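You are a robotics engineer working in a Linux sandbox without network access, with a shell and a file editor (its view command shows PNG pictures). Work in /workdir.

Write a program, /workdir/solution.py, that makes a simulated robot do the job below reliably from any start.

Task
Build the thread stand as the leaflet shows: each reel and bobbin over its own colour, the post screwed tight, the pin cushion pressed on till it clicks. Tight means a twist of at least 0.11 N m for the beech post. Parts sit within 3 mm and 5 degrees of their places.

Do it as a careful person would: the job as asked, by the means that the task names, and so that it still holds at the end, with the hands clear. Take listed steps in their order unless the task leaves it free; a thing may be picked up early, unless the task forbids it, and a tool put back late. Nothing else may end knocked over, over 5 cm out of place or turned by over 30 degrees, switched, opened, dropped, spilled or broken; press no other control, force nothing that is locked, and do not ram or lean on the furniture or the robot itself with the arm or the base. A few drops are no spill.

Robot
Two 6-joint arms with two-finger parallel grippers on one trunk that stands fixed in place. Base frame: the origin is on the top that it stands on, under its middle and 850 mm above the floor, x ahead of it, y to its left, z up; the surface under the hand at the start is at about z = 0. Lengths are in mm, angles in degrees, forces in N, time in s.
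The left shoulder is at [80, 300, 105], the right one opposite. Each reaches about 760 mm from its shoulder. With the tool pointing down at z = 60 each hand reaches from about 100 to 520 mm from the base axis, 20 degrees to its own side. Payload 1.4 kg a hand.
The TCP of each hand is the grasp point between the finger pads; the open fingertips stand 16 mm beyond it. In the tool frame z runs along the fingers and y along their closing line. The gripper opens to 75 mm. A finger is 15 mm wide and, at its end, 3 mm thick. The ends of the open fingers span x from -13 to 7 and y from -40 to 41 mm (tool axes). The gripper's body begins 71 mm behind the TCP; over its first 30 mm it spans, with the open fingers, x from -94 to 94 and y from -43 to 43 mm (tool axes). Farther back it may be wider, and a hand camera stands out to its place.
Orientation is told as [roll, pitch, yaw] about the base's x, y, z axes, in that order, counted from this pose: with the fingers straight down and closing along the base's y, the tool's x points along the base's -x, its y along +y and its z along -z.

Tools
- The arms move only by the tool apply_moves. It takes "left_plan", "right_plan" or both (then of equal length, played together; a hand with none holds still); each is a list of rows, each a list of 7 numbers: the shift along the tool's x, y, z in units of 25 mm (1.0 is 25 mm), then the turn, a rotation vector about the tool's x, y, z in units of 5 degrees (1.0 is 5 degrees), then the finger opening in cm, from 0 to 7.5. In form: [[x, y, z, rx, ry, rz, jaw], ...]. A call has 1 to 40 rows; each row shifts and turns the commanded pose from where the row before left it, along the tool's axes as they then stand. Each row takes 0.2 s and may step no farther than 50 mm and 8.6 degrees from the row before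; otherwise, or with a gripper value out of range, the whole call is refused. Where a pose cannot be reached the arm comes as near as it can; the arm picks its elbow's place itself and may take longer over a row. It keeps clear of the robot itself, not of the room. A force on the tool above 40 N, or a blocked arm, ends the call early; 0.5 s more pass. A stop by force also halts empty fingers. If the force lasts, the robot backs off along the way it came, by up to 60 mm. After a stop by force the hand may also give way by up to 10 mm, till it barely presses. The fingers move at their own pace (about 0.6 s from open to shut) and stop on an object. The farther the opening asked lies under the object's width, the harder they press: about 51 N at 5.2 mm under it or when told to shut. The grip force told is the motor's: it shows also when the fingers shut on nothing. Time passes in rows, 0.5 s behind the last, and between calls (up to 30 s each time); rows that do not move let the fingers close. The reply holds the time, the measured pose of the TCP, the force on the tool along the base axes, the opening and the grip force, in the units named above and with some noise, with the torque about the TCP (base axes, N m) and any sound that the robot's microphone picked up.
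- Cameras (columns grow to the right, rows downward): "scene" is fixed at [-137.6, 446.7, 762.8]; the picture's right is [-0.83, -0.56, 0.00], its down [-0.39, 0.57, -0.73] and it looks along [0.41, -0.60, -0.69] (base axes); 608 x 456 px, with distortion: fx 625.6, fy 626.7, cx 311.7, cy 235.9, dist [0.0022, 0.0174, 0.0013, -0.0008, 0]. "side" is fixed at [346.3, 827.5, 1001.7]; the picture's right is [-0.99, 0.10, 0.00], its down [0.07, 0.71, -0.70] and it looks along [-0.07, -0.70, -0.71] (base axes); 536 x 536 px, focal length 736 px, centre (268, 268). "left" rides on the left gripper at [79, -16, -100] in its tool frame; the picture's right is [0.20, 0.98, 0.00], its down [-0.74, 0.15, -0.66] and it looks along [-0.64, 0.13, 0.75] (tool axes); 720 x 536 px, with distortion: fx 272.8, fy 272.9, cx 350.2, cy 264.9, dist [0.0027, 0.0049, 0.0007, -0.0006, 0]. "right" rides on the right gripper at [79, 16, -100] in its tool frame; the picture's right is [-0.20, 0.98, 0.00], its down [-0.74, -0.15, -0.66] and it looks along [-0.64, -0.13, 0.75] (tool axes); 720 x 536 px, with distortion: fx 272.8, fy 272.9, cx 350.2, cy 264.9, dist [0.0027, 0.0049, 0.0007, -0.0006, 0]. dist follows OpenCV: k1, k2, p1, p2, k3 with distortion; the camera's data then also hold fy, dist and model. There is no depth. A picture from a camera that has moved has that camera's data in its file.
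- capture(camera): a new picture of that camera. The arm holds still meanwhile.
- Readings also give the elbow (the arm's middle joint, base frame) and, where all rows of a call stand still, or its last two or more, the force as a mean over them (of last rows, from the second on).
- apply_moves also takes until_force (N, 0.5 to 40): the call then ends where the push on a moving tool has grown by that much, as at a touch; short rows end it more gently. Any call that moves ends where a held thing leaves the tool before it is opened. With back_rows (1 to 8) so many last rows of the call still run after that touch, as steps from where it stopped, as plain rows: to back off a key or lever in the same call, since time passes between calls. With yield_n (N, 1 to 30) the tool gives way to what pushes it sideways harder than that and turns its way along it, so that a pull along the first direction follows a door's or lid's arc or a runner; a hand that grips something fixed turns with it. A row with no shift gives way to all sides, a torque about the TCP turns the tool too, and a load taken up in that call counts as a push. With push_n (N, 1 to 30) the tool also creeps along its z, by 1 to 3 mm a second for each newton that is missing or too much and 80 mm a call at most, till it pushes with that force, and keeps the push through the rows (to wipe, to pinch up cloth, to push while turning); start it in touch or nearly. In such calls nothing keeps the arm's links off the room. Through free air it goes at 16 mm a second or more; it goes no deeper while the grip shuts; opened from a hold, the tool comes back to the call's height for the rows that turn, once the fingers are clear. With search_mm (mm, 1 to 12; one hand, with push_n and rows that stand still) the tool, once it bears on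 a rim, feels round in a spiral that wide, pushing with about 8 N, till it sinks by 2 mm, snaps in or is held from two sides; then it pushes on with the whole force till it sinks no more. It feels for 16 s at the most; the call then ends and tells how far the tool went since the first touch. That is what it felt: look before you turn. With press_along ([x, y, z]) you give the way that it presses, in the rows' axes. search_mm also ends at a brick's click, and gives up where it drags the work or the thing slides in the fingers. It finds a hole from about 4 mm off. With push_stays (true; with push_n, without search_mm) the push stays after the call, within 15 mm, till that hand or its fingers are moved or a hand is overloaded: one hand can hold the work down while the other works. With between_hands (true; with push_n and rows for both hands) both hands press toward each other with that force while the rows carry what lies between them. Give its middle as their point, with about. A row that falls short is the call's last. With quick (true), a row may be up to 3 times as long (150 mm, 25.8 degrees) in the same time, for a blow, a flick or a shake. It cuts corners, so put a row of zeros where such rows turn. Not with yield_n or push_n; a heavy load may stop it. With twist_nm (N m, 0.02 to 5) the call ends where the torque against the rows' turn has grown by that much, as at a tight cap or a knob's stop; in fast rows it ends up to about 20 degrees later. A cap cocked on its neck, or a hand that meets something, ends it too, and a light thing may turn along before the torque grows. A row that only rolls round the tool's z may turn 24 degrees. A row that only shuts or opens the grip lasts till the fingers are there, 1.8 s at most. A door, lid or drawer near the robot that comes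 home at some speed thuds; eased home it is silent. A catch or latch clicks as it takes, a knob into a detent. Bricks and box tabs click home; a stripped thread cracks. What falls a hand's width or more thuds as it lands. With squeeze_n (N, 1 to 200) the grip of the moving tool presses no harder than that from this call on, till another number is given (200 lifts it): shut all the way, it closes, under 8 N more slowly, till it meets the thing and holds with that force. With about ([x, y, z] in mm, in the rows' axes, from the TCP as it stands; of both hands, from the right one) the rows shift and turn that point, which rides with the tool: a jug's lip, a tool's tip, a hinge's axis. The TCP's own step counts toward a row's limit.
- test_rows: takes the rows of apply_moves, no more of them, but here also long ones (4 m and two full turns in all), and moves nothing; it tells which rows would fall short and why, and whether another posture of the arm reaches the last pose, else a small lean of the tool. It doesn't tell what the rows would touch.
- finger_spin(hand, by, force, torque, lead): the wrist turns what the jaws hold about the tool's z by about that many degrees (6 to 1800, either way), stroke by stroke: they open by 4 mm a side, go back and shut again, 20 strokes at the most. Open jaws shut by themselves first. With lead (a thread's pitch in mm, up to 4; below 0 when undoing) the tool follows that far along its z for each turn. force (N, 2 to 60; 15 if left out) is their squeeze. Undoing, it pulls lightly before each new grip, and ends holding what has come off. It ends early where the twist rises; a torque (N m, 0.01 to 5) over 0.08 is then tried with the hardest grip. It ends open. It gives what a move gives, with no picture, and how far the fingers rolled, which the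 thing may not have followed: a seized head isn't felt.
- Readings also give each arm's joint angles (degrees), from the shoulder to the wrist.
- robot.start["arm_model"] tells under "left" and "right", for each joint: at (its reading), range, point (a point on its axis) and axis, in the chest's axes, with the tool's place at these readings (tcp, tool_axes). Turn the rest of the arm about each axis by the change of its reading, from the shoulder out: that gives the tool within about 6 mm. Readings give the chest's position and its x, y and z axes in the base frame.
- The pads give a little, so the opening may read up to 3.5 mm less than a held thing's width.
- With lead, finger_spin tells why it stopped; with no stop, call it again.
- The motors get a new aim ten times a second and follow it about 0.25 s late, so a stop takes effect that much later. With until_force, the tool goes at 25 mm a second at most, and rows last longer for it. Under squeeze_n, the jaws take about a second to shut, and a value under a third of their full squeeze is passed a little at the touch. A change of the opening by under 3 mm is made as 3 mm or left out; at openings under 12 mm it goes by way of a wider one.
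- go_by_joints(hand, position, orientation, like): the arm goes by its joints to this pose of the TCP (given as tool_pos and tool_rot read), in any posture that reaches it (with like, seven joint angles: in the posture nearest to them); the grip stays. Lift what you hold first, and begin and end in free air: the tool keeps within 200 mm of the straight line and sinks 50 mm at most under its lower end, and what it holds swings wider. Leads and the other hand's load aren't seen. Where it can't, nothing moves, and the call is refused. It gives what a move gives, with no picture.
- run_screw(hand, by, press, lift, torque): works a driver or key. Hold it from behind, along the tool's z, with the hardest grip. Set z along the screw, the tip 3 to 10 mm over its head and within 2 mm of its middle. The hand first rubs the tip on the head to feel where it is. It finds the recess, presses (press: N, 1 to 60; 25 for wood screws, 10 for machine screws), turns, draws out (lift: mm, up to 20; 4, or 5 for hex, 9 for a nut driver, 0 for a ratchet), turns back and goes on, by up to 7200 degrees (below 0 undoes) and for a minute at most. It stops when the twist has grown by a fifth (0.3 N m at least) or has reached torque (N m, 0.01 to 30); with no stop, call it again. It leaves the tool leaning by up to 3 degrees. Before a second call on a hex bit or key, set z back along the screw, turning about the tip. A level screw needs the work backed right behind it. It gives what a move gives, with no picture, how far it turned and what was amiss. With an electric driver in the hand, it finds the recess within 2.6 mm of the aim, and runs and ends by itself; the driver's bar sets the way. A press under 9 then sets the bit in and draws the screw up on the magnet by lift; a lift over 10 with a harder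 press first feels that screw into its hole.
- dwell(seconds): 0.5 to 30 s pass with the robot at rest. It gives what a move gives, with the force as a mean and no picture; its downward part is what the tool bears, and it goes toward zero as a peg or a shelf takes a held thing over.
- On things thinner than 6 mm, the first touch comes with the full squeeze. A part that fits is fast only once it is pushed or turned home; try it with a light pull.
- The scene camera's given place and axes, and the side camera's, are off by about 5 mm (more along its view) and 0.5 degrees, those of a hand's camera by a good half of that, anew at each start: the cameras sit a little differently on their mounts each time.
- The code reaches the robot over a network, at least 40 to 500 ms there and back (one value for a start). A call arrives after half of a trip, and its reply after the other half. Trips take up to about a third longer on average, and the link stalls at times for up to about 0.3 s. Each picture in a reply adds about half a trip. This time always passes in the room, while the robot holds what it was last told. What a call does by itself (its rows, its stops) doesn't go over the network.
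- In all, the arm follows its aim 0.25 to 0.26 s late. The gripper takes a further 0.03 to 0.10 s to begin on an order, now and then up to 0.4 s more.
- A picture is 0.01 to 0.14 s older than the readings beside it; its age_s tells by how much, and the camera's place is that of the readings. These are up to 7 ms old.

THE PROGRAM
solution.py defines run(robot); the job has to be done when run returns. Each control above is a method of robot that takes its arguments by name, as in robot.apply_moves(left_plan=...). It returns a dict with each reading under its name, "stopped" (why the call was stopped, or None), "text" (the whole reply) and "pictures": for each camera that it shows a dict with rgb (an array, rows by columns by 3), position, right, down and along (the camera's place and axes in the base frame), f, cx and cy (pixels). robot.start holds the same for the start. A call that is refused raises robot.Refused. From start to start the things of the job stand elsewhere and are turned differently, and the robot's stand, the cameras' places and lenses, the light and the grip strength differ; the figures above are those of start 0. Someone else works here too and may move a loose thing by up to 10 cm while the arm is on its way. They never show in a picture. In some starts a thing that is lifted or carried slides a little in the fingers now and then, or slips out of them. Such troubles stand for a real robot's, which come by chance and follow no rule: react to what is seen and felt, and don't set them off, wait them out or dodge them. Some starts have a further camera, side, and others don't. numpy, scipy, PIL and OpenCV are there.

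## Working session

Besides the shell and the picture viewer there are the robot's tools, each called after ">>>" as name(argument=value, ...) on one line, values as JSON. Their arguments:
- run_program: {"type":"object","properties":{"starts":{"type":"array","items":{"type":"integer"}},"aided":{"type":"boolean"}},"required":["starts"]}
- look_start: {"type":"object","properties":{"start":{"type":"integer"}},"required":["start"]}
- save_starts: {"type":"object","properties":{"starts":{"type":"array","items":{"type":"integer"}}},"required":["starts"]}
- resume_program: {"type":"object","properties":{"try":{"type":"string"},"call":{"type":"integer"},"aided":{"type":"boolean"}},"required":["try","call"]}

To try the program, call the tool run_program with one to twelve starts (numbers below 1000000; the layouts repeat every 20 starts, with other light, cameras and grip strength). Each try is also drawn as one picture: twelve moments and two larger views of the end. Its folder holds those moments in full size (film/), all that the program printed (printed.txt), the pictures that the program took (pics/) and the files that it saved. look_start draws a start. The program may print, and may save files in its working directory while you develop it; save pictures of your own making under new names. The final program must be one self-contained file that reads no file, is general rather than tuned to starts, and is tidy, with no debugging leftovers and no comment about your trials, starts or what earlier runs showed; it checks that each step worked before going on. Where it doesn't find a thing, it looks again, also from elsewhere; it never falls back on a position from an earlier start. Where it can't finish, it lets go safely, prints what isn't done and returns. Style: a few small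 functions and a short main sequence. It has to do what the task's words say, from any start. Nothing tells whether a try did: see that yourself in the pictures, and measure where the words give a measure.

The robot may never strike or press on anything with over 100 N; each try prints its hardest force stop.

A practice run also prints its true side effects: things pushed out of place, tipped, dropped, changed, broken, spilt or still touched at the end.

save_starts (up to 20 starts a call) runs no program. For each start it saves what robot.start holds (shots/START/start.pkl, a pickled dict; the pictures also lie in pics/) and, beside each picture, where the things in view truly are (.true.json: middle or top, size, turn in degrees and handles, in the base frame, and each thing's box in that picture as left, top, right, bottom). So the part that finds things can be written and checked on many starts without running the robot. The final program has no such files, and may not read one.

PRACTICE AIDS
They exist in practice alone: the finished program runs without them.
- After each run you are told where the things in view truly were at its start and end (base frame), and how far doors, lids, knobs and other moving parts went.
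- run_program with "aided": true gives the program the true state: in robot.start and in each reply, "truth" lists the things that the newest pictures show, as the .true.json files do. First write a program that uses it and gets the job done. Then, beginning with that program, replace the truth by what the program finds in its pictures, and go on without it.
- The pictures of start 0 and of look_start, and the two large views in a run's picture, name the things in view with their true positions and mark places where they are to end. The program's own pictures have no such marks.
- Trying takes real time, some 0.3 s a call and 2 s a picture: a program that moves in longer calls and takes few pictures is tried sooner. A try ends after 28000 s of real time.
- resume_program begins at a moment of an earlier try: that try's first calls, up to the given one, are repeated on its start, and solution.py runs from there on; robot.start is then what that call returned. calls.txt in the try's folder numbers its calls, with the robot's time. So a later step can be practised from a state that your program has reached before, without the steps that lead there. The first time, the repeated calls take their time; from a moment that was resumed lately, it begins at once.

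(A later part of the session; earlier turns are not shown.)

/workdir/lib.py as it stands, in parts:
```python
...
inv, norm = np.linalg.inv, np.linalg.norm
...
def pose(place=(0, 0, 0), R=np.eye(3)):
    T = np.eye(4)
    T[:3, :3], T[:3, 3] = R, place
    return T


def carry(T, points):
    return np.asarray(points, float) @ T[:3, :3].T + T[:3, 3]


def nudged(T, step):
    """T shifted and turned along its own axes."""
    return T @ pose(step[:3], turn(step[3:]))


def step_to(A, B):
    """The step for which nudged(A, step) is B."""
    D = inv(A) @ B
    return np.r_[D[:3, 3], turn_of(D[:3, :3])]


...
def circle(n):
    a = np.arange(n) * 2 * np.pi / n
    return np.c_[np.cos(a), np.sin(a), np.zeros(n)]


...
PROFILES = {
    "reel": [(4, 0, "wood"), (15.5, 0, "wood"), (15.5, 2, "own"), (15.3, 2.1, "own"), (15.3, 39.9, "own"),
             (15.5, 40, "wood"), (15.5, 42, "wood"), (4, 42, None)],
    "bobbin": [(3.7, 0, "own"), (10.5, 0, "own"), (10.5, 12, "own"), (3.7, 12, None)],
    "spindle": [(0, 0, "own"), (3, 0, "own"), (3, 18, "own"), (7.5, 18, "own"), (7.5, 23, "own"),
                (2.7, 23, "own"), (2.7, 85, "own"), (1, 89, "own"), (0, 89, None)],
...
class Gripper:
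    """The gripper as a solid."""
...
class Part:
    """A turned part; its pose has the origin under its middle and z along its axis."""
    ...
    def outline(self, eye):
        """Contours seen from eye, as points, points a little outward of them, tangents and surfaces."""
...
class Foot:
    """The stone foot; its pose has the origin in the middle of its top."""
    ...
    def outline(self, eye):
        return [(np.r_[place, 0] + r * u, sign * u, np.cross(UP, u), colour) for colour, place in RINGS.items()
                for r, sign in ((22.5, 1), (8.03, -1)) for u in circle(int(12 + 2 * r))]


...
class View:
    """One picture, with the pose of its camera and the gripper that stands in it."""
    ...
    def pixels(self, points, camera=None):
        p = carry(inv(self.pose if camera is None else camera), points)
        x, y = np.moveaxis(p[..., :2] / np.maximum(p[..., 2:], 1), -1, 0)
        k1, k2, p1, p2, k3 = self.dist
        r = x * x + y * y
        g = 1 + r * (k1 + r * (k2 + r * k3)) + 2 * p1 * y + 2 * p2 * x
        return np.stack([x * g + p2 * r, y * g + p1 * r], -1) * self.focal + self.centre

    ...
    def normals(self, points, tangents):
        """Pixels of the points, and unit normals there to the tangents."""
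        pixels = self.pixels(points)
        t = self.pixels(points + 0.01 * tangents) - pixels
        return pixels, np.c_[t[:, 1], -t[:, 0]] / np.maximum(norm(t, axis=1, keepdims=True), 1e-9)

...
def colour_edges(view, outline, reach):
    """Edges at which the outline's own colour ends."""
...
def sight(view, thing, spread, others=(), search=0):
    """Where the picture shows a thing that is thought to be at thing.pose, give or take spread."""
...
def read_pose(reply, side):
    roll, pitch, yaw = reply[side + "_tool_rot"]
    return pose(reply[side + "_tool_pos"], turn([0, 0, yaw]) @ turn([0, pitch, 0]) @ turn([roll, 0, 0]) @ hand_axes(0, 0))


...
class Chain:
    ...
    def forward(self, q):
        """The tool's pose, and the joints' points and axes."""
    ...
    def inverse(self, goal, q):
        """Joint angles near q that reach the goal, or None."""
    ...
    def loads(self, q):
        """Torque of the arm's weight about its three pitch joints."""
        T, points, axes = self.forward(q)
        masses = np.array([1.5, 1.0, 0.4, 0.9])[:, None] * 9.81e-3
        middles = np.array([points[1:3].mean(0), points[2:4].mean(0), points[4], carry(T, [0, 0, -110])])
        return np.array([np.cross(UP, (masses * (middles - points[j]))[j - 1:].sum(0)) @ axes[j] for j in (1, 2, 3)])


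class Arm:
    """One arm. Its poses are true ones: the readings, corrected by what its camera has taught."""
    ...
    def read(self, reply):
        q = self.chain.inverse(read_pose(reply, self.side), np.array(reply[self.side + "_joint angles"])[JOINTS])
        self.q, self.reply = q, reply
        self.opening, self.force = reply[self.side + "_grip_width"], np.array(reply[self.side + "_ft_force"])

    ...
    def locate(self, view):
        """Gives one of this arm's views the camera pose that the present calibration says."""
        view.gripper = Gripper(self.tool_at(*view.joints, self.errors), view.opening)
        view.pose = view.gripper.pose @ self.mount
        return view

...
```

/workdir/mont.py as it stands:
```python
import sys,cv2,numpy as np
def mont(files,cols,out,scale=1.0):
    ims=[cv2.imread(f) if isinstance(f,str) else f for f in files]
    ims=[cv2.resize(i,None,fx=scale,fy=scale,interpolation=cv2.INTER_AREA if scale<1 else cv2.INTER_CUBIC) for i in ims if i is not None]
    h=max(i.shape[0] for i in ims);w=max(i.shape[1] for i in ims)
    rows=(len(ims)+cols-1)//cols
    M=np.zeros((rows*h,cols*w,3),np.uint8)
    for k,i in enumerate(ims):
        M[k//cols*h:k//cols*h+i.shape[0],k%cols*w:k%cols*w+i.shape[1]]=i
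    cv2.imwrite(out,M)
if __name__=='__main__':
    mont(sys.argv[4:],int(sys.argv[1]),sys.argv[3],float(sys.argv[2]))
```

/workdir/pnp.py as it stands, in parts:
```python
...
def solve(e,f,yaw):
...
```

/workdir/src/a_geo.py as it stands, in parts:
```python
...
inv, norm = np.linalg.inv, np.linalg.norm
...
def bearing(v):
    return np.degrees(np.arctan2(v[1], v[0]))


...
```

View /workdir/v/m1.png

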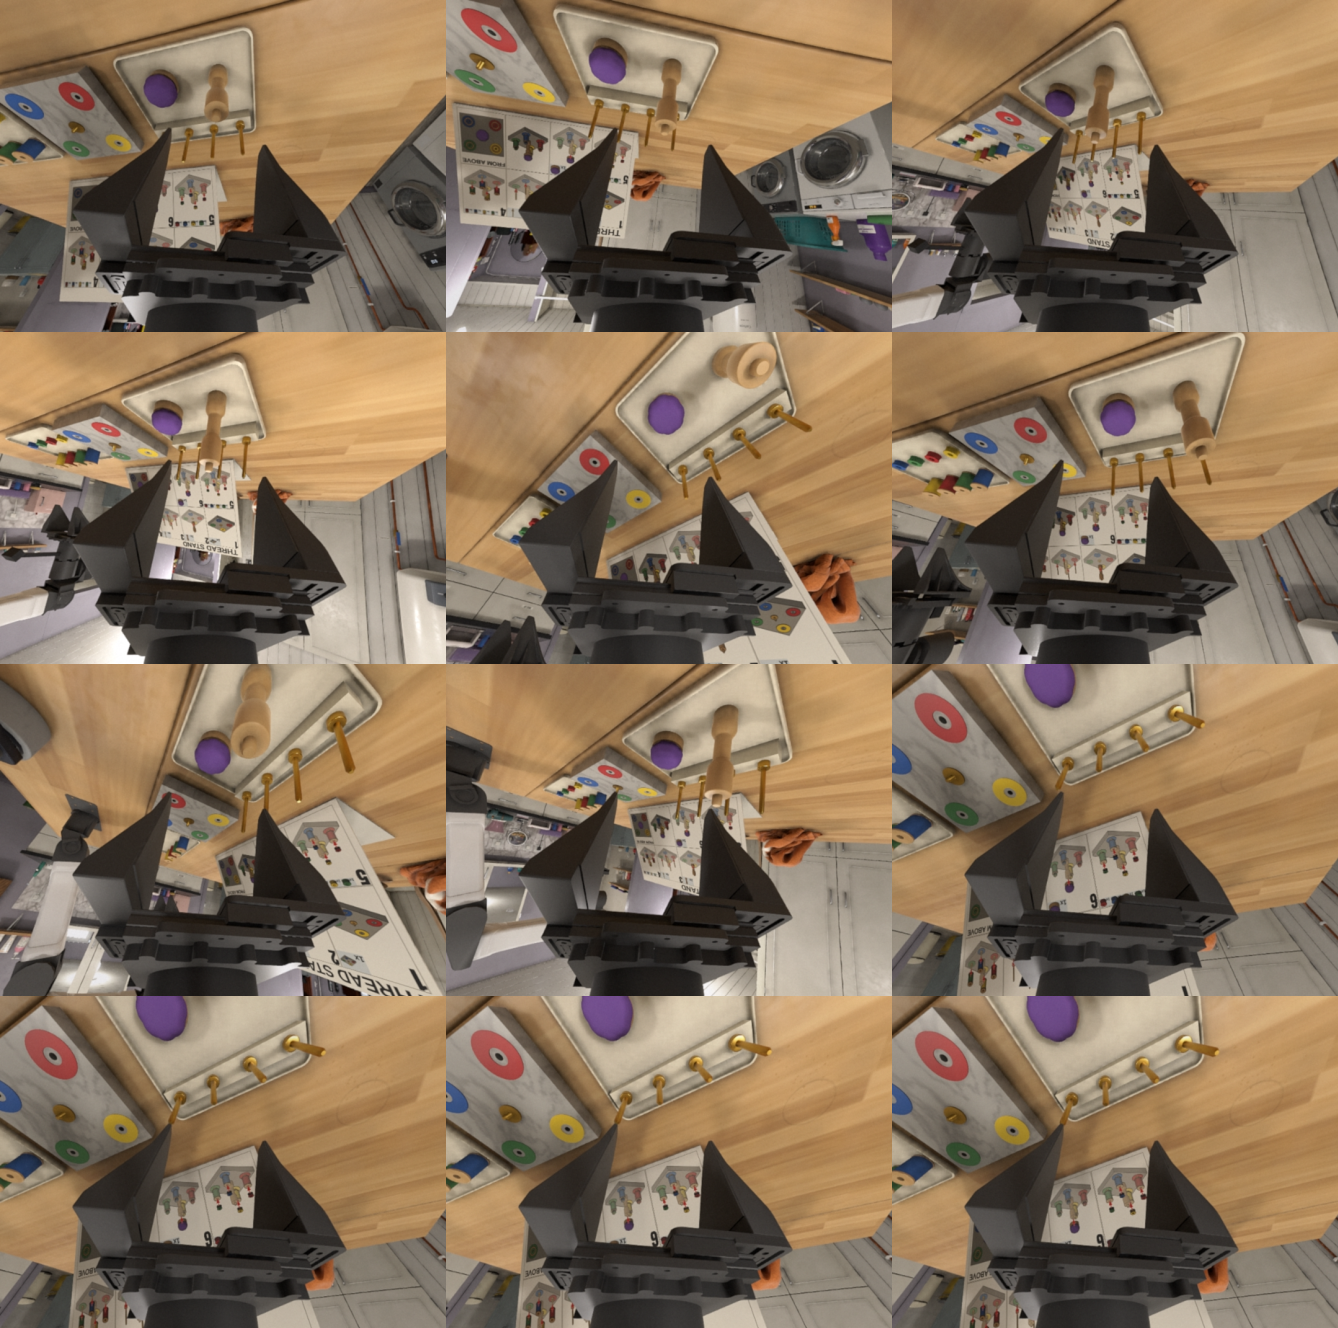

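```bash
cd /workdir && cat > rl.py <<'E'
import pickle,cv2,numpy as np
np.set_printoptions(precision=2,suppress=True,linewidth=200)
def load(d):
    st,L,V=pickle.load(open(f'runs/{d}/log.pkl','rb'))[:3]
    return st,L,V
def pic(o,c):
    p=dict(o['pictures'][c]);p['rgb']=cv2.imdecode(p['rgb'],1);return p
if __name__=='__main__':
    import sys
    st,L,V=load(sys.argv[1]);a,b=int(sys.argv[2]),int(sys.argv[3])
    for i,(n,kw,o) in list(enumerate(L))[a:b]:
        k={x:(len(y) if 'plan' in x else y) for x,y in kw.items()}
        h='left' if 'left_plan' in kw or kw.get('hand')=='left' else 'right'
        t=[l for l in o['text'].split('\n') if not l.startswith(('left_','right_','chest','t:'))]
        print(i,n,k,o.get('t'),o.get(h+'_tool_pos'),o.get(h+'_ft_force'),o.get(h+'_grip_width'),o.get('stopped'),' | '.join(t)[:int(sys.argv[4]) if len(sys.argv)>4 else 200] if n!='capture' else '')
E
python3 rl.py 004_start17 60 90 400; python3 - <<'E'
from rl import *
st,L,V=load('004_start17');print(L[10][2]['text']);print(L[10][2].keys())
E
```

```text
60 capture {'camera': 'left'} None None None None None 
61 apply_moves {'left_plan': 6} 98.4 [207.7, 205.4, 162.5] [1.5, 0.4, 1.5] 75.0 None left joints allow a turn about the tool's z of: [180.0, -90.0]
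62 capture {'camera': 'left'} None None None None None 
63 apply_moves {'left_plan': 8} 101.4 [233.7, 259.6, 149.5] [-1.6, -2.1, -2.2] 75.0 None left joints allow a turn about the tool's z of: [80.0, -180.0]
64 capture {'camera': 'left'} None None None None None 
65 apply_moves {'left_plan': 6} 103.3 [202.3, 257.3, 146.7] [1.1, 0.4, 1.0] 75.0 None left hand out of reach, approached as far as the arm can: row 3 (row 3: the arm would meet the robot's body; short by 11.0 mm and 5.0 degrees) | left joints allow a turn about the tool's z of: [90.0, 0.0]
66 capture {'camera': 'left'} None None None None None 
67 apply_moves {'left_plan': 8} 106.3 [281.6, 114.1, 153.3] [-2.1, 2.5, -1.2] 75.0 None left joints allow a turn about the tool's z of: [110.0, -130.0]
68 capture {'camera': 'left'} None None None None None 
69 apply_moves {'left_plan': 10} 109.6 [229.1, 130.8, 155.2] [1.7, -0.3, 1.1] 75.0 None left joints allow a turn about the tool's z of: [140.0, -110.0]
70 capture {'camera': 'left'} None None None None None 
71 apply_moves {'left_plan': 9} 112.8 [274.0, 170.2, 140.8] [0.5, -1.2, 1.3] 75.0 None left joints allow a turn about the tool's z of: [70.0, -180.0]
72 capture {'camera': 'left'} None None None None None 
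73 apply_moves {'left_plan': 9} 115.9 [209.1, 198.1, 141.2] [-0.3, -1.9, 1.4] 75.0 None left joints allow a turn about the tool's z of: [100.0, -140.0]
74 capture {'camera': 'left'} None None None None None 
75 apply_moves {'left_plan': 10} 119.3 [365.4, 143.6, 145.7] [-2.0, 2.7, -1.4] 75.0 None left joints allow a turn about the tool's z of: [110.0, -130.0]
76 capture {'camera': 'left'} None None None None None 
77 apply_moves {'left_plan': 10} 120.9 [363.9, 136.4, 138.9] [-3.0, 1.1, -1.3] 75.0 None left hand out of reach, approached as far as the arm can: row 1 (row 1: joint 4 at its end (1 is at the shoulder); short by 10.0 mm and 2.0 degrees) | left joints allow a turn about the tool's z of: [110.0, -130.0]
78 capture {'camera': 'left'} None None None None None 
79 apply_moves {'left_plan': 12} 122.6 [364.2, 136.2, 138.8] [-2.1, 1.1, -0.8] 75.0 None left hand out of reach, approached as far as the arm can: row 1 (row 1: joint 4 at its end (1 is at the shoulder); short by 11.0 mm and 7.0 degrees) | left joints allow a turn about the tool's z of: [110.0, -130.0]
80 capture {'camera': 'left'} None None None None None 
81 apply_moves {'left_plan': 13} 124.2 [364.2, 136.0, 136.1] [-3.8, 1.5, -2.4] 75.0 None left hand out of reach, approached as far as the arm can: row 1 (row 1: joint 4 at its end (1 is at the shoulder); short by 19.0 mm and 7.0 degrees) | left joints allow a turn about the tool's z of: [110.0, -130.0]
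82 capture {'camera': 'left'} None None None None None 
83 apply_moves {'left_plan': 18} 125.7 [364.4, 135.8, 135.8] [-3.4, 2.1, -0.9] 75.0 None left hand out of reach, approached as far as the arm can: row 1 (row 1: joint 4 at its end (1 is at the shoulder); short by 22.0 mm and 8.0 degrees) | left joints allow a turn about the tool's z of: [110.0, -130.0]
t: 16.6
left_tool_pos: [306.7, 302.8, 180.4]
left_tool_rot: [0.4, -7.8, 0.3]
left_ft_force: [1.5, -0.6, 1.1]
left_ft_torque: [-0.03, -0.03, 0.04]
left_grip_width: 75.0
left_gripper_force: 0.1
left_joint angles: [-0.4, -1.8, 0.0, 92.9, 81.2, 90.4, 0.0]
left_elbow: [71.9, 300.1, 368.8]
right_tool_pos: [254.3, -56.4, 172.6]
right_tool_rot: [-1.9, -15.5, 74.3]
right_ft_force: [-1.1, -2.0, -1.3]
right_ft_torque: [-0.05, 0.03, -0.03]
right_grip_width: 75.0
right_gripper_force: 0.0
right_joint angles: [52.2, 4.5, 0.0, 88.3, 72.1, 86.0, -21.4]
right_elbow: [85.0, -268.0, 368.1]
right joints allow a turn about the tool's z of: [150.0, -100.0]
chest position: [-0.1, 0.0, 104.7]
chest axes: [[1.0, 0.0, 0.0], [0.0, 1.0, 0.0], [0.0, 0.0, 1.0]]
dict_keys(['stopped', 'text', 't', 'left_tool_pos', 'left_tool_rot', 'left_ft_force', 'left_ft_torque', 'left_grip_width', 'left_gripper_force', 'left_joint angles', 'left_elbow', 'right_tool_pos', 'right_tool_rot', 'right_ft_force', 'right_ft_torque', 'right_grip_width', 'right_gripper_force', 'right_joint angles', 'right_elbow', "right joints allow a turn about the tool's z of", 'chest position', 'chest axes', 'truth', 'pictures'])
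```

```bash
cd /workdir && cat > t3.py <<'E'
from lib import *
from rl import *
class Rb: pass
st,L,V=load('004_start17');rb=Rb();rb.start=st
for h in ('right','left'):
    A=Arm(rb,h);T=read_pose(st,h);X=[];Y=[];G=[]
    for n,kw,o in L:
        if h+'_plan' in kw:
            if 'out of reach' in o['text']: break
            for r in kw[h+'_plan']: T=nudged(T,np.r_[np.array(r[:3])*25,np.array(r[3:6])*5])
            A.read(o);c=A.chain.inverse(T,A.q);Tq,P,ax=A.chain.forward(A.q)
            F=np.array(o[h+'_ft_force']);M=np.array(o[h+'_ft_torque'])
            tau=np.cross(ax,Tq[:3,3]-P)@F/1000+ax@M
            X.append(c-A.q);Y.append(tau);G.append(A.chain.loads(A.q))
    X=np.array(X);Y=np.array(Y);G=np.array(G)
    for j in range(6):
        p=np.polyfit(X[:,j],Y[:,j],1);r=Y[:,j]-np.polyval(p,X[:,j]);print(h,j,'K Nm/rad %.1f'%(p[0]*57.3),'off %.3f res %.3f Nm = %.2f deg'%(p[1],r.std(),r.std()/abs(p[0])),'lag+ %.2f lag- %.2f'%(np.median(X[X[:,j]>0,j]),np.median(X[X[:,j]<0,j])))
E
cat src/[a-f]_*.py > lib.py; python3 t3.py
```

```text
right 0 K Nm/rad -28.6 off -0.027 res 0.094 Nm = 0.19 deg lag+ 0.32 lag- -0.40
right 1 K Nm/rad 21.8 off 0.029 res 0.224 Nm = 0.59 deg lag+ 0.71 lag- -0.59
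right 2 K Nm/rad -53.0 off -0.005 res 0.239 Nm = 0.26 deg lag+ 0.83 lag- -1.10
right 3 K Nm/rad 16.2 off 0.093 res 0.525 Nm = 1.86 deg lag+ 0.65 lag- -0.94
right 4 K Nm/rad 6.5 off -0.023 res 0.092 Nm = 0.81 deg lag+ 0.77 lag- -0.71
right 5 K Nm/rad -3.5 off 0.008 res 0.045 Nm = 0.73 deg lag+ 0.74 lag- -0.74
left 0 K Nm/rad -16.2 off 0.059 res 0.137 Nm = 0.49 deg lag+ 0.38 lag- -0.21
left 1 K Nm/rad 25.1 off 0.135 res 0.186 Nm = 0.42 deg lag+ 0.62 lag- -0.62
left 2 K Nm/rad -59.8 off 0.063 res 0.340 Nm = 0.33 deg lag+ 0.83 lag- -0.90
left 3 K Nm/rad 26.2 off 0.100 res 0.583 Nm = 1.27 deg lag+ 0.57 lag- -0.82
left 4 K Nm/rad 6.2 off -0.029 res 0.099 Nm = 0.92 deg lag+ 0.60 lag- -0.54
left 5 K Nm/rad -4.0 off -0.006 res 0.042 Nm = 0.60 deg lag+ 0.74 lag- -0.76
```

```bash
cd /workdir && cat > t3.py <<'E'
from lib import *
from rl import *
class Rb: pass
st,L,V=load('004_start17');rb=Rb();rb.start=st
D=[]
for h in ('right','left'):
    A=Arm(rb,h);T=read_pose(st,h)
    for n,kw,o in L:
        if h+'_plan' in kw:
            if 'out of reach' in o['text']: break
            for r in kw[h+'_plan']: T=nudged(T,np.r_[np.array(r[:3])*25,np.array(r[3:6])*5])
            A.read(o);c=A.chain.inverse(T,A.q);Tq,P,ax=A.chain.forward(A.q)
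            F=np.array(o[h+'_ft_force']);M=np.array(o[h+'_ft_torque'])
            J=np.hstack([np.cross(ax,Tq[:3,3]-P)/1000,ax]).T
            D.append((J,np.radians(c-A.q),F,M))
for name,f in [('full',lambda J:inv(J.T)[:3]),('pinvV',lambda J:np.linalg.pinv(J[:3].T))]:
    X=np.vstack([f(J)*d for J,d,F,M in D]);Y=np.concatenate([F for J,d,F,M in D]);k=np.linalg.lstsq(X,Y,rcond=None)[0];print(name,k,(X@k-Y).std(),Y.std())
for name,f in [('full',lambda J:inv(J.T)[3:]),('pinvW',lambda J:np.linalg.pinv(J[3:].T))]:
    X=np.vstack([f(J)*d for J,d,F,M in D]);Y=np.concatenate([M for J,d,F,M in D]);k=np.linalg.lstsq(X,Y,rcond=None)[0];print(name,k,(X@k-Y).std(),Y.std())
for J,d,F,M in D[:12]: print(np.degrees(d),F,M)
E
python3 t3.py
```

```text
full [ -6.41 -23.26 -17.67  -1.24 -11.89  -4.86] 0.5657829701446462 1.7813329036371184
pinvV [-17.24 -13.17 -83.4    8.35  14.82 -31.45] 0.7669536549325348 1.7813329036371184
full [ 2.33 -0.15  0.54 -2.02 -1.14 -1.89] 0.021914535290656508 0.03445591206953039
pinvW [-0.15 -1.27 -1.16 -6.69 -2.63 -3.84] 0.021477444056833415 0.03445591206953039
[-0.49 -0.59  0.82  0.34  0.41 -0.38] [1.4 0.8 1. ] [ 0.03 -0.04  0.  ]
[-0.22  0.22 -0.55 -0.94 -0.79 -0.38] [-1.1  1.2 -1. ] [ 0.02  0.02 -0.01]
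[ 0.32 -0.5   0.37  0.7  -0.08  0.52] [1.7 0.1 0.7] [ 0.01 -0.01  0.04]
[ 0.17  0.87 -1.15 -0.79  0.67 -0.73] [-0.4 -2.4 -1.5] [-0.01  0.07 -0.03]
[-0.4   0.73 -1.1  -0.75 -0.64 -0.87] [-2.4 -2.1 -1.8] [-0.01  0.01 -0.03]
[ 0.39  0.54 -0.83 -0.7  -0.6  -0.97] [-1.1 -2.  -1.3] [-0.05  0.03 -0.03]
[-0.07 -0.84  1.04 -0.96  0.78  0.9 ] [1.8 1.5 1.8] [0.   0.05 0.04]
[-0.48  0.7  -0.86  0.59 -0.88 -0.74] [-2.5 -1.1 -2.5] [ 0.01 -0.05 -0.04]
[ 0.25 -1.03  0.85 -1.    0.89  1.01] [2.2 1.5 0.8] [-0.03  0.04  0.04]
[-0.69 -0.36  0.81 -1.07 -1.15 -0.89] [0.4 2.5 1.9] [ 0.01  0.02 -0.04]
[-0.09  1.16 -1.58  1.38 -0.05  0.14] [-2.6 -2.3 -2.1] [ 0.02 -0.03 -0.02]
[ 0.33 -0.73  0.83 -0.92  0.77  0.57] [2.3 1.4 1.9] [-0.05  0.09  0.06]
```

```bash
cd /workdir && cat > t3.py <<'E'
from lib import *
from rl import *
class Rb: pass
st,L,V=load('004_start17');rb=Rb();rb.start=st
print(st['arm_model']['left']['range'])
for h in ('left',):
    A=Arm(rb,h);T=read_pose(st,h)
    for i,(n,kw,o) in enumerate(L):
        if h+'_plan' in kw:
            qs=[];q=A.q
            for r in kw[h+'_plan']: T=nudged(T,np.r_[np.array(r[:3])*25,np.array(r[3:6])*5]);q=A.chain.inverse(T,q);qs.append(q)
            A.read(o)
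            if i>58: print(i,'cmd',qs[-1],'q',A.q, 'reach' in o['text'], [x.round() for x in qs[:4]] if 'reach' in o['text'] else '')
            if i>76: break
E
python3 t3.py
```

```text
[[-148.0, 173.0], [-88.0, 118.0], [0.0, 0.0], [2.0, 175.0], [-88.0, 88.0], [2.0, 178.0], [-118.0, 118.0]]
59 cmd [ 22.46 -11.51 103.27  79.11  89.87  -2.49] q [ 23.13 -10.65 102.31  78.65  89.51  -1.74] False 
61 cmd [ 42.51 -35.69 122.29  68.73 108.62  34.24] q [ 41.66 -35.32 121.57  69.34 107.64  33.02] False 
63 cmd [  3.64 -34.41 123.14  68.27  70.22 -37.62] q [  3.66 -34.43 124.04  67.52  71.   -36.79] False 
65 cmd [ 25.98 -76.13 141.03  66.27  92.15   0.45] q [  3.17 -52.26 132.89  65.24  70.91 -28.14] True [array([  3., -43., 129.,  65.,  70., -32.]), array([  4., -51., 133.,  64.,  72., -27.]), array([  5., -59., 136.,  64.,  73., -22.]), array([  9., -68., 139.,  66.,  77., -15.])]
67 cmd [40.07  0.26 92.73 78.09 90.08 -1.16] q [ 40.44  14.43  81.87  84.56  87.53 -12.46] False 
69 cmd [ 54.87 -26.22 117.99  62.82 107.65  32.  ] q [ 47.05 -14.74 110.17  65.87  96.83  14.91] False 
71 cmd [ 24.4  -26.77 120.6   62.22  71.1  -35.6 ] q [ 25.16  -8.22 108.02  69.39  70.29 -45.69] False 
73 cmd [ 40.58 -65.69 142.72  54.01  90.56  -0.88] q [ 21.5  -45.25 133.33  57.49  69.7  -25.15] False 
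75 cmd [24.39  9.82 82.42 78.8  90.09 -1.15] q [28.28 27.1  66.17 87.12 90.07 -8.91] False 
77 cmd [ 37.6  -17.03 112.25  58.93 107.1   30.75] q [29.64 28.9  65.33 87.6  90.58 -8.45] True [array([27., 15., 79., 80., 91., -2.]), array([29., 20., 75., 81., 92., -4.]), array([30., 14., 82., 76., 93.,  1.]), array([30.,  8., 88., 72., 94.,  5.])]
```

```bash
cd /workdir && ls runs/004_start17; cat > ov.py <<'E'
from lib import *
from rl import *
from mont import mont
class Rb: pass
def views(d,cal=None):
    st,L,V=load(d);rb=Rb();rb.start=st
    arms={h:Arm(rb,h) for h in('right','left')}
    if cal:
        c=pickle.load(open(f'runs/{d}/cal.pkl','rb'))
        for a,(e,m) in zip(arms.values(),c): a.errors,a.mount=e,m
    out={}
    for i,h,j,w,Tg,Tc in V:
        v=View(pic(L[i][2],h));v.arm,v.joints,v.opening=arms[h],j,w;v.truth=L[i][2].get('truth')
        if cal: arms[h].locate(v)
        else: v.gripper=Gripper(Tg,w);v.pose=Tc
        out[i]=v
    return st,arms,out
def crop(v,thing,T=None,k=6,pad=12,draw=True,size=420,others=()):
    old=thing.pose
    if T is not None: thing.pose=T
    o=v.outline(thing,others)
    P=v.pixels(carry(thing.pose,np.array([r[0] for r in thing.outline(v.pose[:3,3])])));thing.pose=old
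    c=(P.min(0)+P.max(0))/2;half=(P.max(0)-P.min(0)).max()/2+pad;k=size/2/half
    M=np.array([[-k,0,size/2+k*c[0]],[0,-k,size/2+k*c[1]]])
    im=cv2.warpAffine(v.rgb,M,(size,size),flags=cv2.INTER_CUBIC).clip(0,255).astype(np.uint8)
    if draw:
        for p in o.pixels: cv2.circle(im,tuple((M@np.r_[p,1]).round().astype(int).tolist()),1,(0,255,255),-1)
    return im
def save(ims,cols,name='v/m1.png'):
    s=ims[0].shape;ims=list(ims)+[np.zeros(s,np.uint8)]*(-len(ims)%cols)
    cv2.imwrite(name,np.vstack([np.hstack(ims[i:i+cols]) for i in range(0,len(ims),cols)])[...,::-1])
E
cat > t4.py <<'E'
from ov import *
st,arms,V=views('004_start17',1)
print(V.keys())
p=Part('post','wood',pose([268,210,4]));c=Part('cushion','purple',pose([268,125,4]));s=Part('spindle','brass',pose([345,232,8]))
save([crop(V[i],p,draw=False) for i in (62,64,66,74)]+[crop(V[i],c,draw=False) for i in (62,66,70,74)]+[crop(V[i],s,draw=False) for i in (68,72,74,76)],4)
E
python3 t4.py
```

```text
cal.pkl
calls.txt
film
film.png
log.pkl
pics
printed.txt
solution.py
dict_keys([3, 5, 7, 9, 11, 13, 15, 17, 19, 21, 24, 26, 28, 30, 32, 34, 36, 39, 41, 43, 45, 47, 49, 51, 53, 55, 57, 60, 62, 64, 66, 68, 70, 72, 74, 76, 78, 80, 82])
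```

View /workdir/v/m1.png

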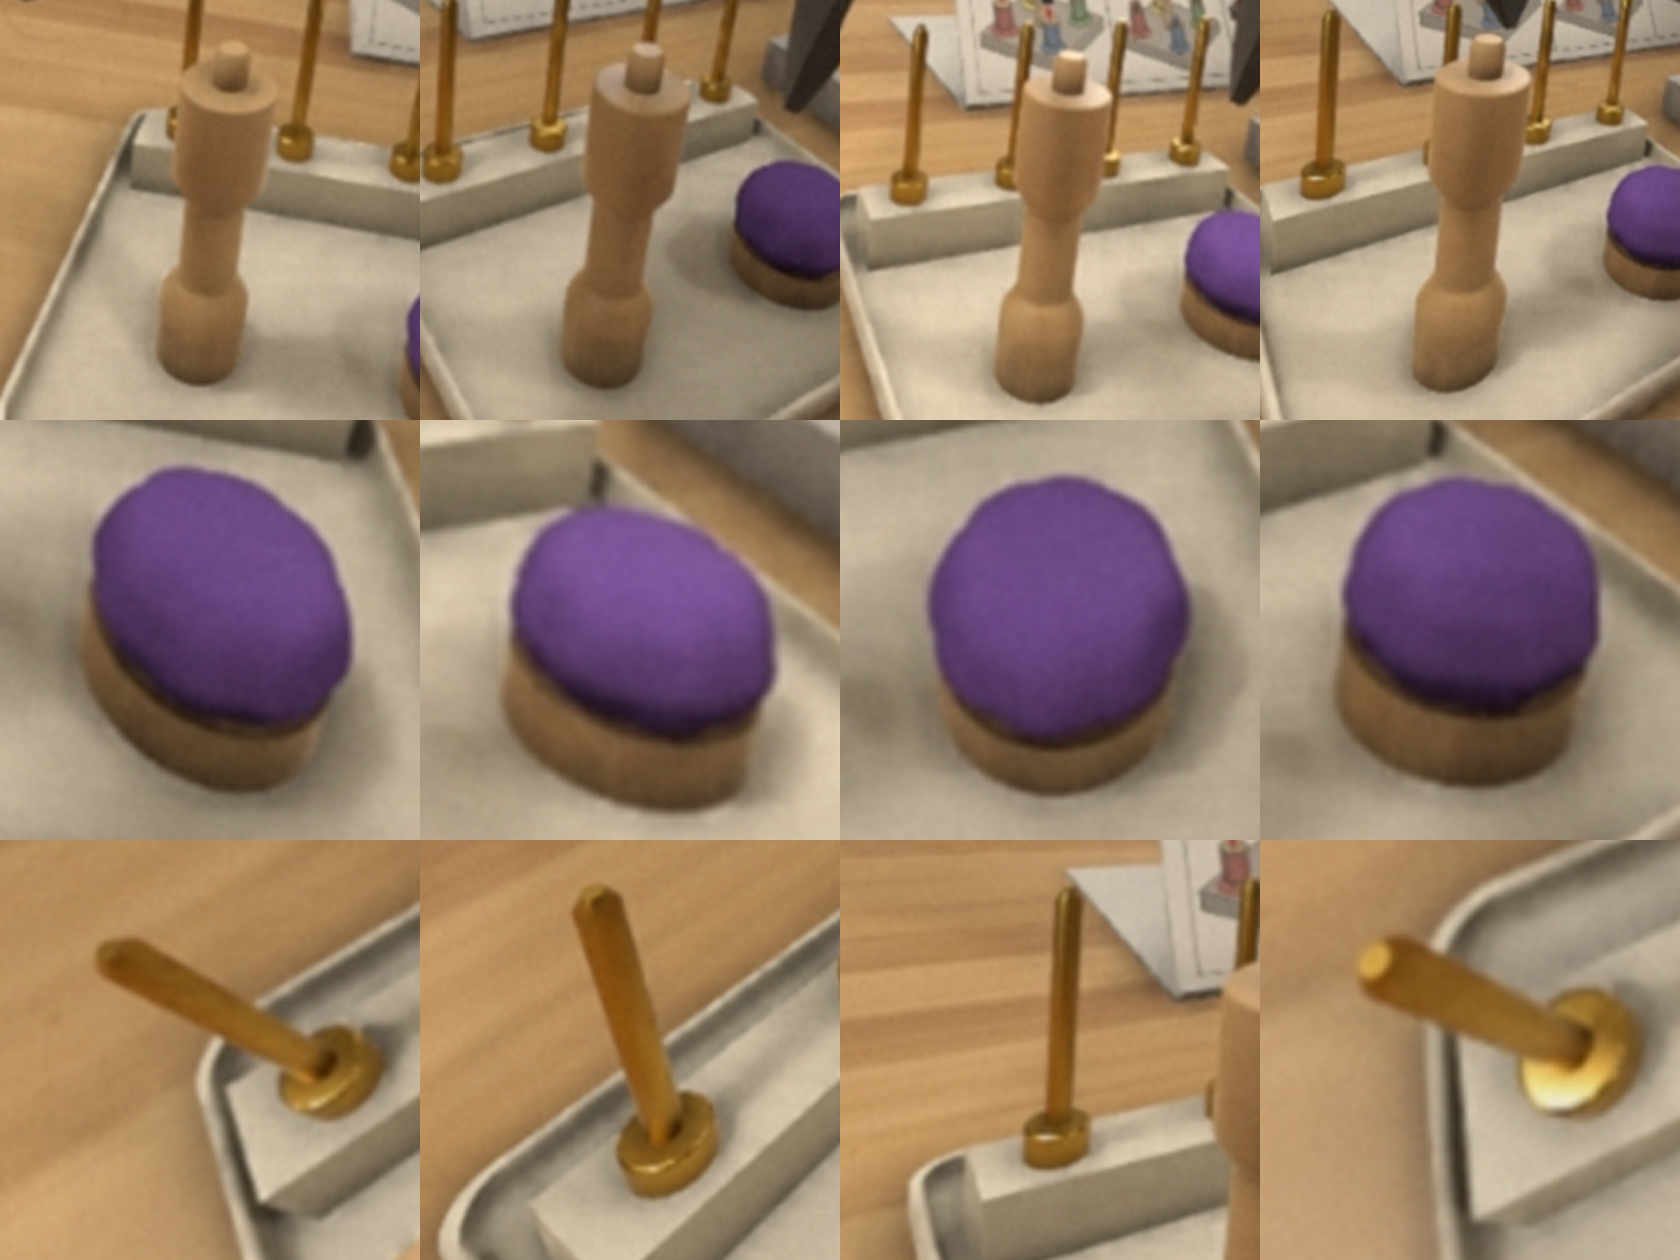

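```bash
cd /workdir && cat >> ov.py <<'E'
def rect(v,T,R,H,k=6,z0=-12):
    eye=carry(inv(T),v.pose[:3,3]);b=np.radians(bearing(eye));d=norm(eye[:2])
    r,z=np.meshgrid(np.arange(-R,R,1/k),np.arange(H,z0,-1/k))
    a=b+np.sign(r)*np.arccos(np.clip(np.abs(r)/d,-1,1))
    P=np.stack([np.abs(r)*np.cos(a),np.abs(r)*np.sin(a),z],-1)
    px=v.pixels(carry(T,P)).astype('f');im=cv2.remap(v.rgb,px[...,0],px[...,1],cv2.INTER_CUBIC).clip(0,255).astype(np.uint8)
    for zz in range(-10,int(H),5):
        y=int((H-zz)*k);im[y,::(3 if zz%10==0 else 8)]=(0,255,255)
        if zz%10==0: cv2.putText(im,str(zz),(0,y-2),0,.4,(0,0,255),1)
    for rr in range(-int(R//5)*5,int(R),5): im[::8,int((rr+R)*k)]=(0,255,255)
    return im
E
cat > t4.py <<'E'
from ov import *
st,arms,V=views('004_start17',1)
T=pose([268,210,4]);S=pose([345,232,8]);C=pose([268,125,4])
save([rect(V[i],T,22,115,7) for i in (64,66,74)]+[rect(V[74],S,22,115,7),rect(V[66],pose([345,232,8]),22,115,7)],5)
E
python3 t4.py
```

```text
(no output)
```

View /workdir/v/m1.png

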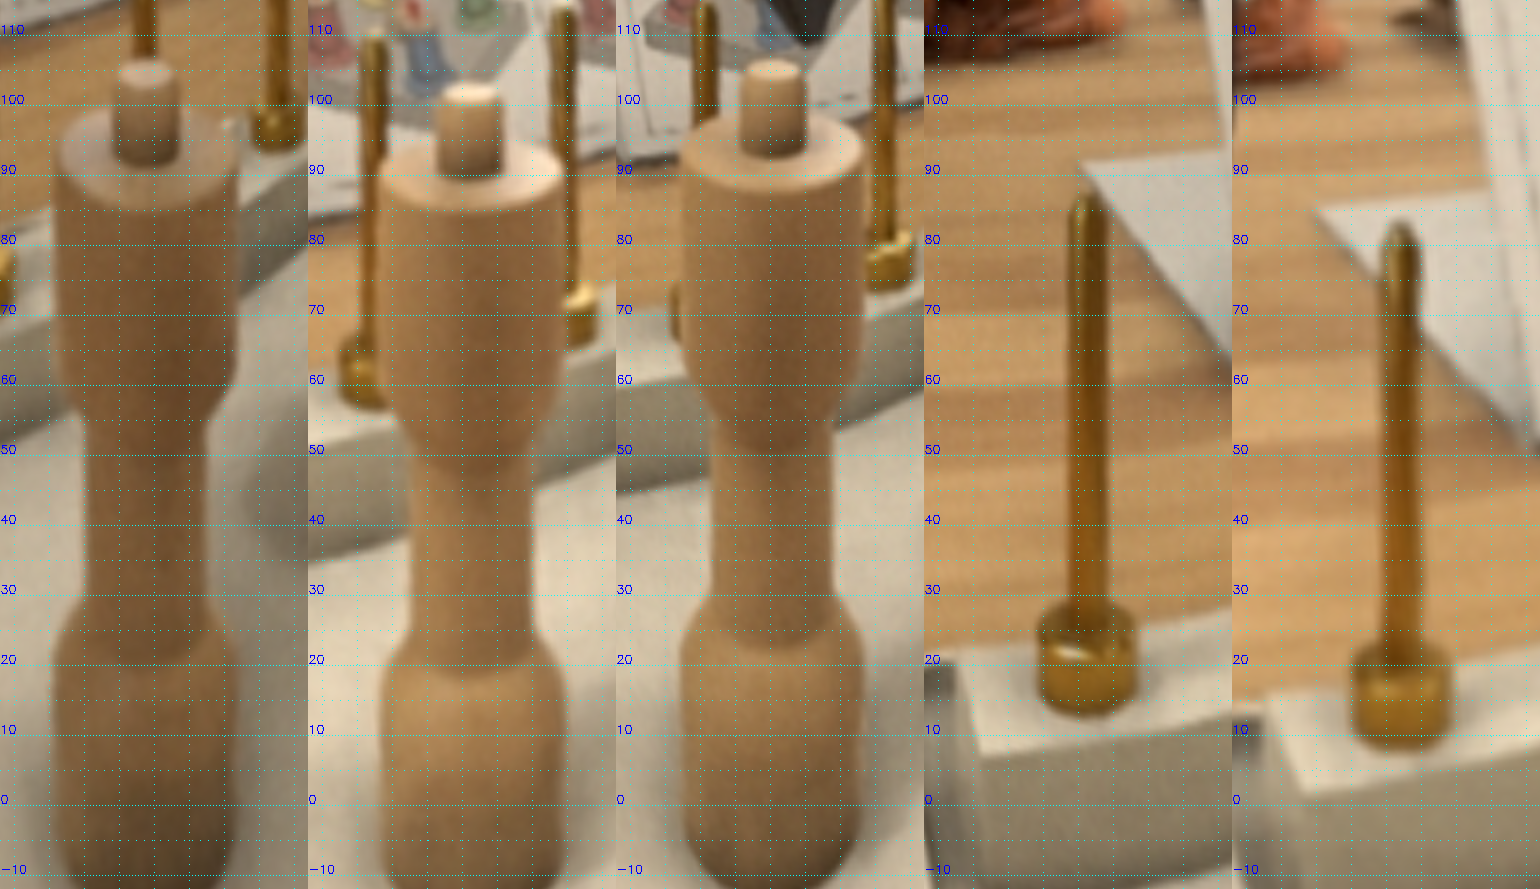

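```bash
cd /workdir && cat > t4.py <<'E'
from ov import *
st,arms,V=views('004_start17',1)
r=Part('reel','red',pose([335,-300,4]));r2=Part('reel','yellow',pose([335,-352,4]));b=Part('bobbin','red',pose([265,-250,4]));b2=Part('bobbin','yellow',pose([265,-199,4]))
f=Foot(pickle.load(open('runs/004_start17/cal.pkl','rb'))[2]);stud=Part('bobbin','red',f.pose)
save([crop(V[i],r,draw=False,size=360) for i in (24,26,28,30)]+[crop(V[i],b,draw=False,size=360) for i in (32,34,36,30)]+[crop(V[i],stud,draw=False,size=360) for i in (15,17,19,21)],4)
E
python3 t4.py
```

```text
(no output)
```

View /workdir/v/m1.png

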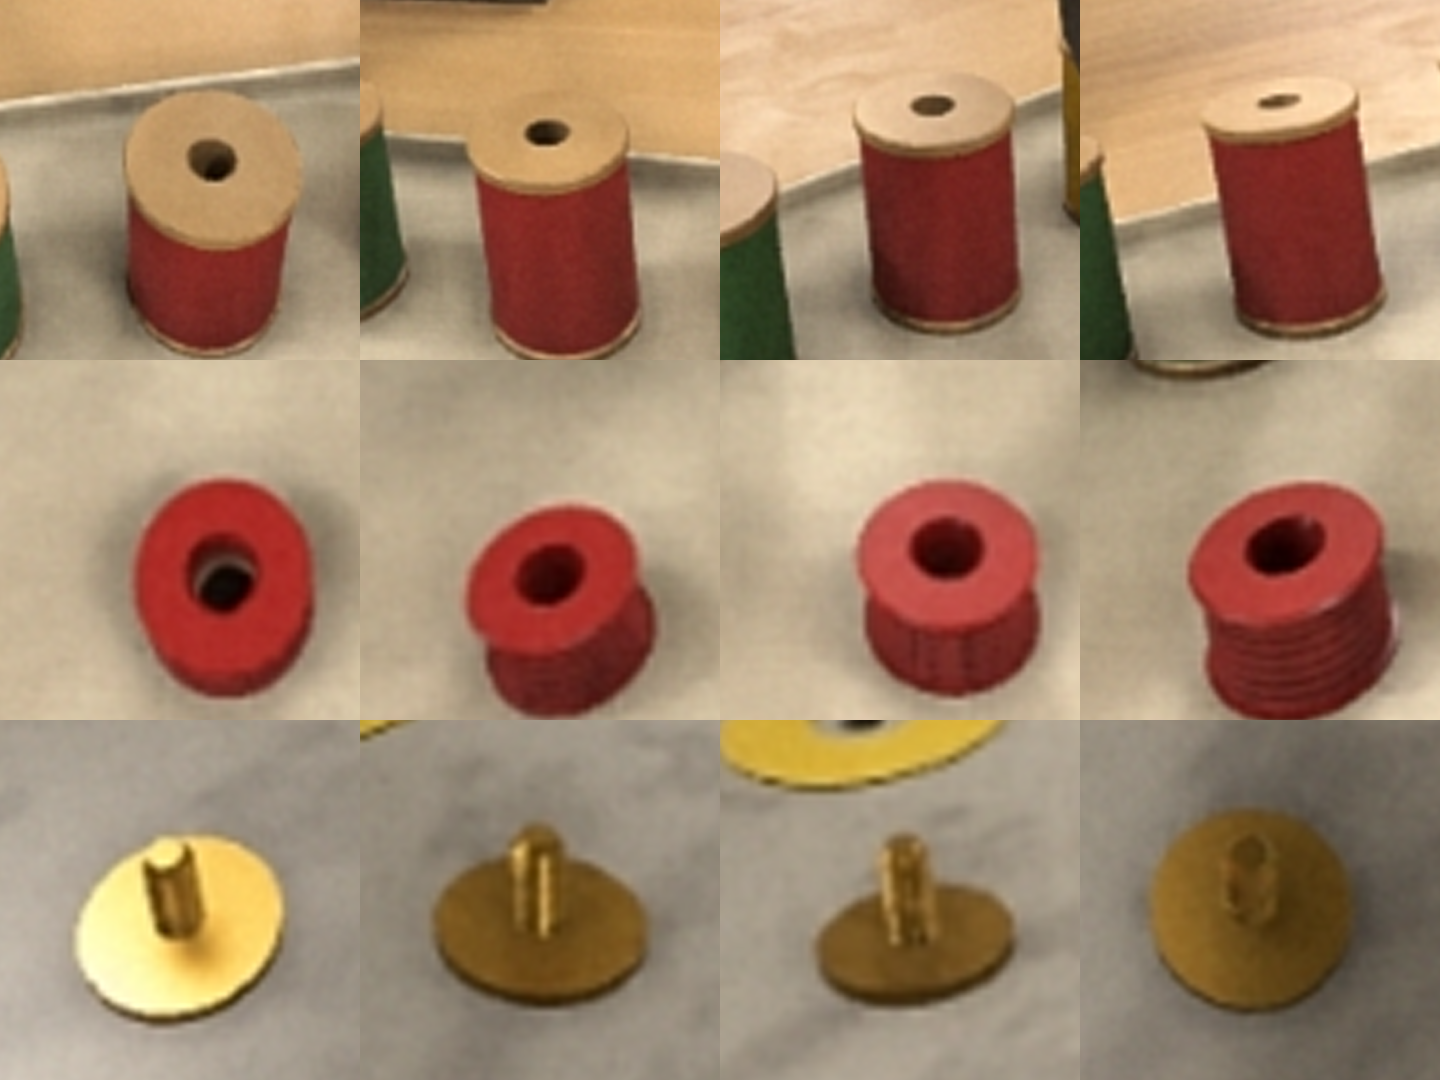

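```bash
cd /workdir && cat > pf.py <<'E'
from ov import *
import lib
from scipy.spatial import cKDTree
def fitprof(kind,make,p0,items,sig=None,rounds=3,spread=(3,3,2,.4,.4,.01)):
    p=np.array(p0,float);p0=p.copy();sig=np.ones(len(p)) if sig is None else np.array(sig,float)
    poses=[T for v,c,T in items];spread=np.array(spread)
    for rd in range(rounds):
        lib.PROFILES[kind]=make(*p);E=[]
        for k,(v,c,T) in enumerate(items):
            part=Part(kind,c,poses[k] if rd else T);s=sight(v,part,spread,search=0 if rd else 6)
            if s.count==0: E.append(None);continue
            poses[k]=part.pose=s.pose;o=v.outline(part,());off,cl=colour_edges(v,o,2)
            E.append((o.pixels+off[:,None]*o.normals,cl,o.normals,s.score))
        # linearise
        H=np.diag(sig**-2.);g=-(p-p0)/sig**2;res=[]
        for k,(v,c,T) in enumerate(items):
            if E[k] is None: continue
            e,cl,n,sc=E[k]
            def miss(pp,st):
                lib.PROFILES[kind]=make(*pp);part=Part(kind,c,nudged(poses[k],st));o=v.outline(part,())
                d,i=cKDTree(np.c_[o.pixels,o.normals*4]).query(np.c_[e,n*4]);return ((o.pixels[i]-e)*o.normals[i]).sum(1)
            m=miss(p,np.zeros(6));Jp=np.array([miss(p+.02*u,np.zeros(6))-m for u in np.eye(len(p))]).T/.02;Js=np.array([miss(p,.02*u)-m for u in np.eye(6)]).T/.02
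            bad=(np.abs(Jp).max(1)>8)|(np.abs(Js).max(1)>12)
            w=cl*~bad/(1+(m/.6)**2)**2/.5**2;res.append(np.sqrt((w*m*m).sum()/w.sum()))
            A=Js.T@(Js*w[:,None])+np.diag(spread**-2.);B=Js.T@(Jp*w[:,None]);gs=-Js.T@(w*m)-step_to(T,poses[k])/spread**2
            H+=Jp.T@(Jp*w[:,None])-B.T@np.linalg.solve(A,B);g+=-Jp.T@(w*m)-B.T@np.linalg.solve(A,gs)
        p=p+np.linalg.solve(H,g)
    lib.PROFILES[kind]=make(*p)
    print(kind,p,'sd',np.sqrt(np.diag(inv(H))),'res',np.mean(res),'scores',np.array([e[3] for e in E if e]))
    print('  mean step',np.mean([step_to(T,q) for (v,c,T),q in zip(items,poses)],0))
    return p,poses
if __name__=='__main__':
    st,arms,V=views('004_start17',1);ims=[]
    def show(kind,items,poses,idx): ims.extend(crop(items[i][0],Part(kind,items[i][1],poses[i]),size=380) for i in idx)
    it=[(V[i],'wood',pose([268,210,4])) for i in (60,62,64,70,72,74)]
    p,P=fitprof('post',lambda r,a,w,b,c,d,e,g:[(0,0,'own'),(r,0,'own'),(r,a,'own'),(w,b,'own'),(w,c,'own'),(r,d,'own'),(r,e,'own'),(g,e,'own'),(g,106,'own'),(g-1,107,'own'),(0,107,None)],[13.3,22,8.7,31,57,66,95,4.8],it,[.3,2,1,2,2,2,2,1]);show('post',it,P,(0,2,5))
    it=[(V[i],'brass',pose([345,y,8])) for i in (68,72,74,76) for y in (232,187)]
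    p,P=fitprof('spindle',lambda R,a,b,r,t,h:[(0,0,None),(3,0,None),(3,a,'own'),(R,a,'own'),(R,b,'own'),(r,b,'own'),(r,h,'own'),(t,89,'own'),(0,89,None)],[7.3,18,26,2.9,1.7,86],it,[.3,.3,1,1,1,1]);show('spindle',it,P,(0,2,4))
    it=[(V[i],c,pose([335,y,4])) for i in (24,26,28,30) for c,y in (('red',-300),('green',-249))]
    p,P=fitprof('reel',lambda R,r,t,b:[(b,0,'wood'),(R,0,'wood'),(R,t,'wood'),(r,t,'own'),(r,42-t,'wood'),(R,42-t,'wood'),(R,42,'wood'),(b,42,None)],[15.5,14.7,1.6,4.2],it,[.3,1,1,1]);show('reel',it,P,(0,4))
    it=[(V[i],c,pose([265,y,4])) for i in (32,34,36,30) for c,y in (('red',-250),('green',-301))]
    p,P=fitprof('bobbin',lambda R,h,b:[(b,0,'own'),(R,0,'own'),(R,h,'own'),(b,h,None)],[10.5,12,4.3],it,[.3,.3,1]);show('bobbin',it,P,(2,6))
    it=[(V[i],'purple',pose([268,125,4])) for i in (60,62,64,68,70,72,74,76)]
    p,P=fitprof('cushion',lambda R,h,a,b,c,d,e:[(0,0,'wood'),(R,0,'wood'),(R,h,'wood'),(a,h,'own'),(b,h+4,'own'),(c,h+9,'own'),(d,h+14,'own'),(e,34.5,'own'),(0,36,None)],[22.5,16,20,23,22.5,18,10],it,[1,2,2,1,1,2,2],5);show('cushion',it,P,(4,6))
    f=pickle.load(open('runs/004_start17/cal.pkl','rb'))[2];it=[]
    for i in (13,15,17,19,21,49,51,53,55,57):
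        it.append((V[i],'brass',sight(V[i],Foot(f),[5,5,5,1,1,1]).pose))
    p,P=fitprof('stud',lambda R,t,r,h:[(0,0,'own'),(R,0,'own'),(R,t,'own'),(r,t,'own'),(r,h-1,'own'),(r-1,h,'own'),(0,h,None)],[12.5,1.2,3,15],it,[1,1,1,3],5,(.1,.1,.1,.1,.1,.01));show('stud',it,P,(1,2,3))
    save(ims,5)
E
python3 pf.py
```

```text
post [13.14 21.58  8.68 30.6  57.03 66.31 95.11  4.87] sd [0.06 0.31 0.05 0.62 0.47 0.29 0.19 0.1 ] res 0.17968500291539238 scores [0.62 0.57 0.7  0.58 0.45 0.69]
  mean step [ 0.7  -1.18 -1.88  0.07 -0.03 -0.  ]
spindle [ 7.04 18.11 26.62  2.77  1.15 85.42] sd [0.05 0.26 0.29 0.02 0.19 0.29] res 0.18641465573096838 scores [0.88 0.9  0.91 0.85 0.91 0.19 0.76 0.6 ]
  mean step [-0.56 -2.52 -1.26  0.05 -0.02  0.  ]
reel [15.35 14.64  2.1   4.12] sd [0.09 0.04 0.09 0.05] res 0.25336138201928704 scores [0.06 0.69 0.56 0.54 0.61 0.51 0.62 0.64]
  mean step [-5.52 -3.96 -4.42 -0.1  -0.12 -0.  ]
bobbin [10.2  11.58  4.01] sd [0.06 0.16 0.05] res 0.27396405257734907 scores [0.98 1.   0.24 0.26 1.   0.99 0.19 0.14]
  mean step [-3.83 -2.25 -1.5   0.    0.    0.  ]
cushion [21.96 15.47 20.99 23.22 22.53 20.49 10.  ] sd [0.14 0.24 0.16 0.09 0.1  0.15 2.  ] res 0.2773800566972551 scores [0.76 0.8  0.61 0.74 0.81 0.79 0.72 0.61]
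  mean step [-1.24  0.04  0.16 -0.11 -0.13  0.  ]
stud [12.05  1.28  2.87 13.32] sd [0.04 0.1  0.07 0.12] res 0.26116021754650254 scores [0.94 0.16 0.87 0.87 0.78 0.63 0.82 0.76 0.62 0.61]
  mean step [-0.03 -0.   -0.05  0.   -0.   -0.  ]
```

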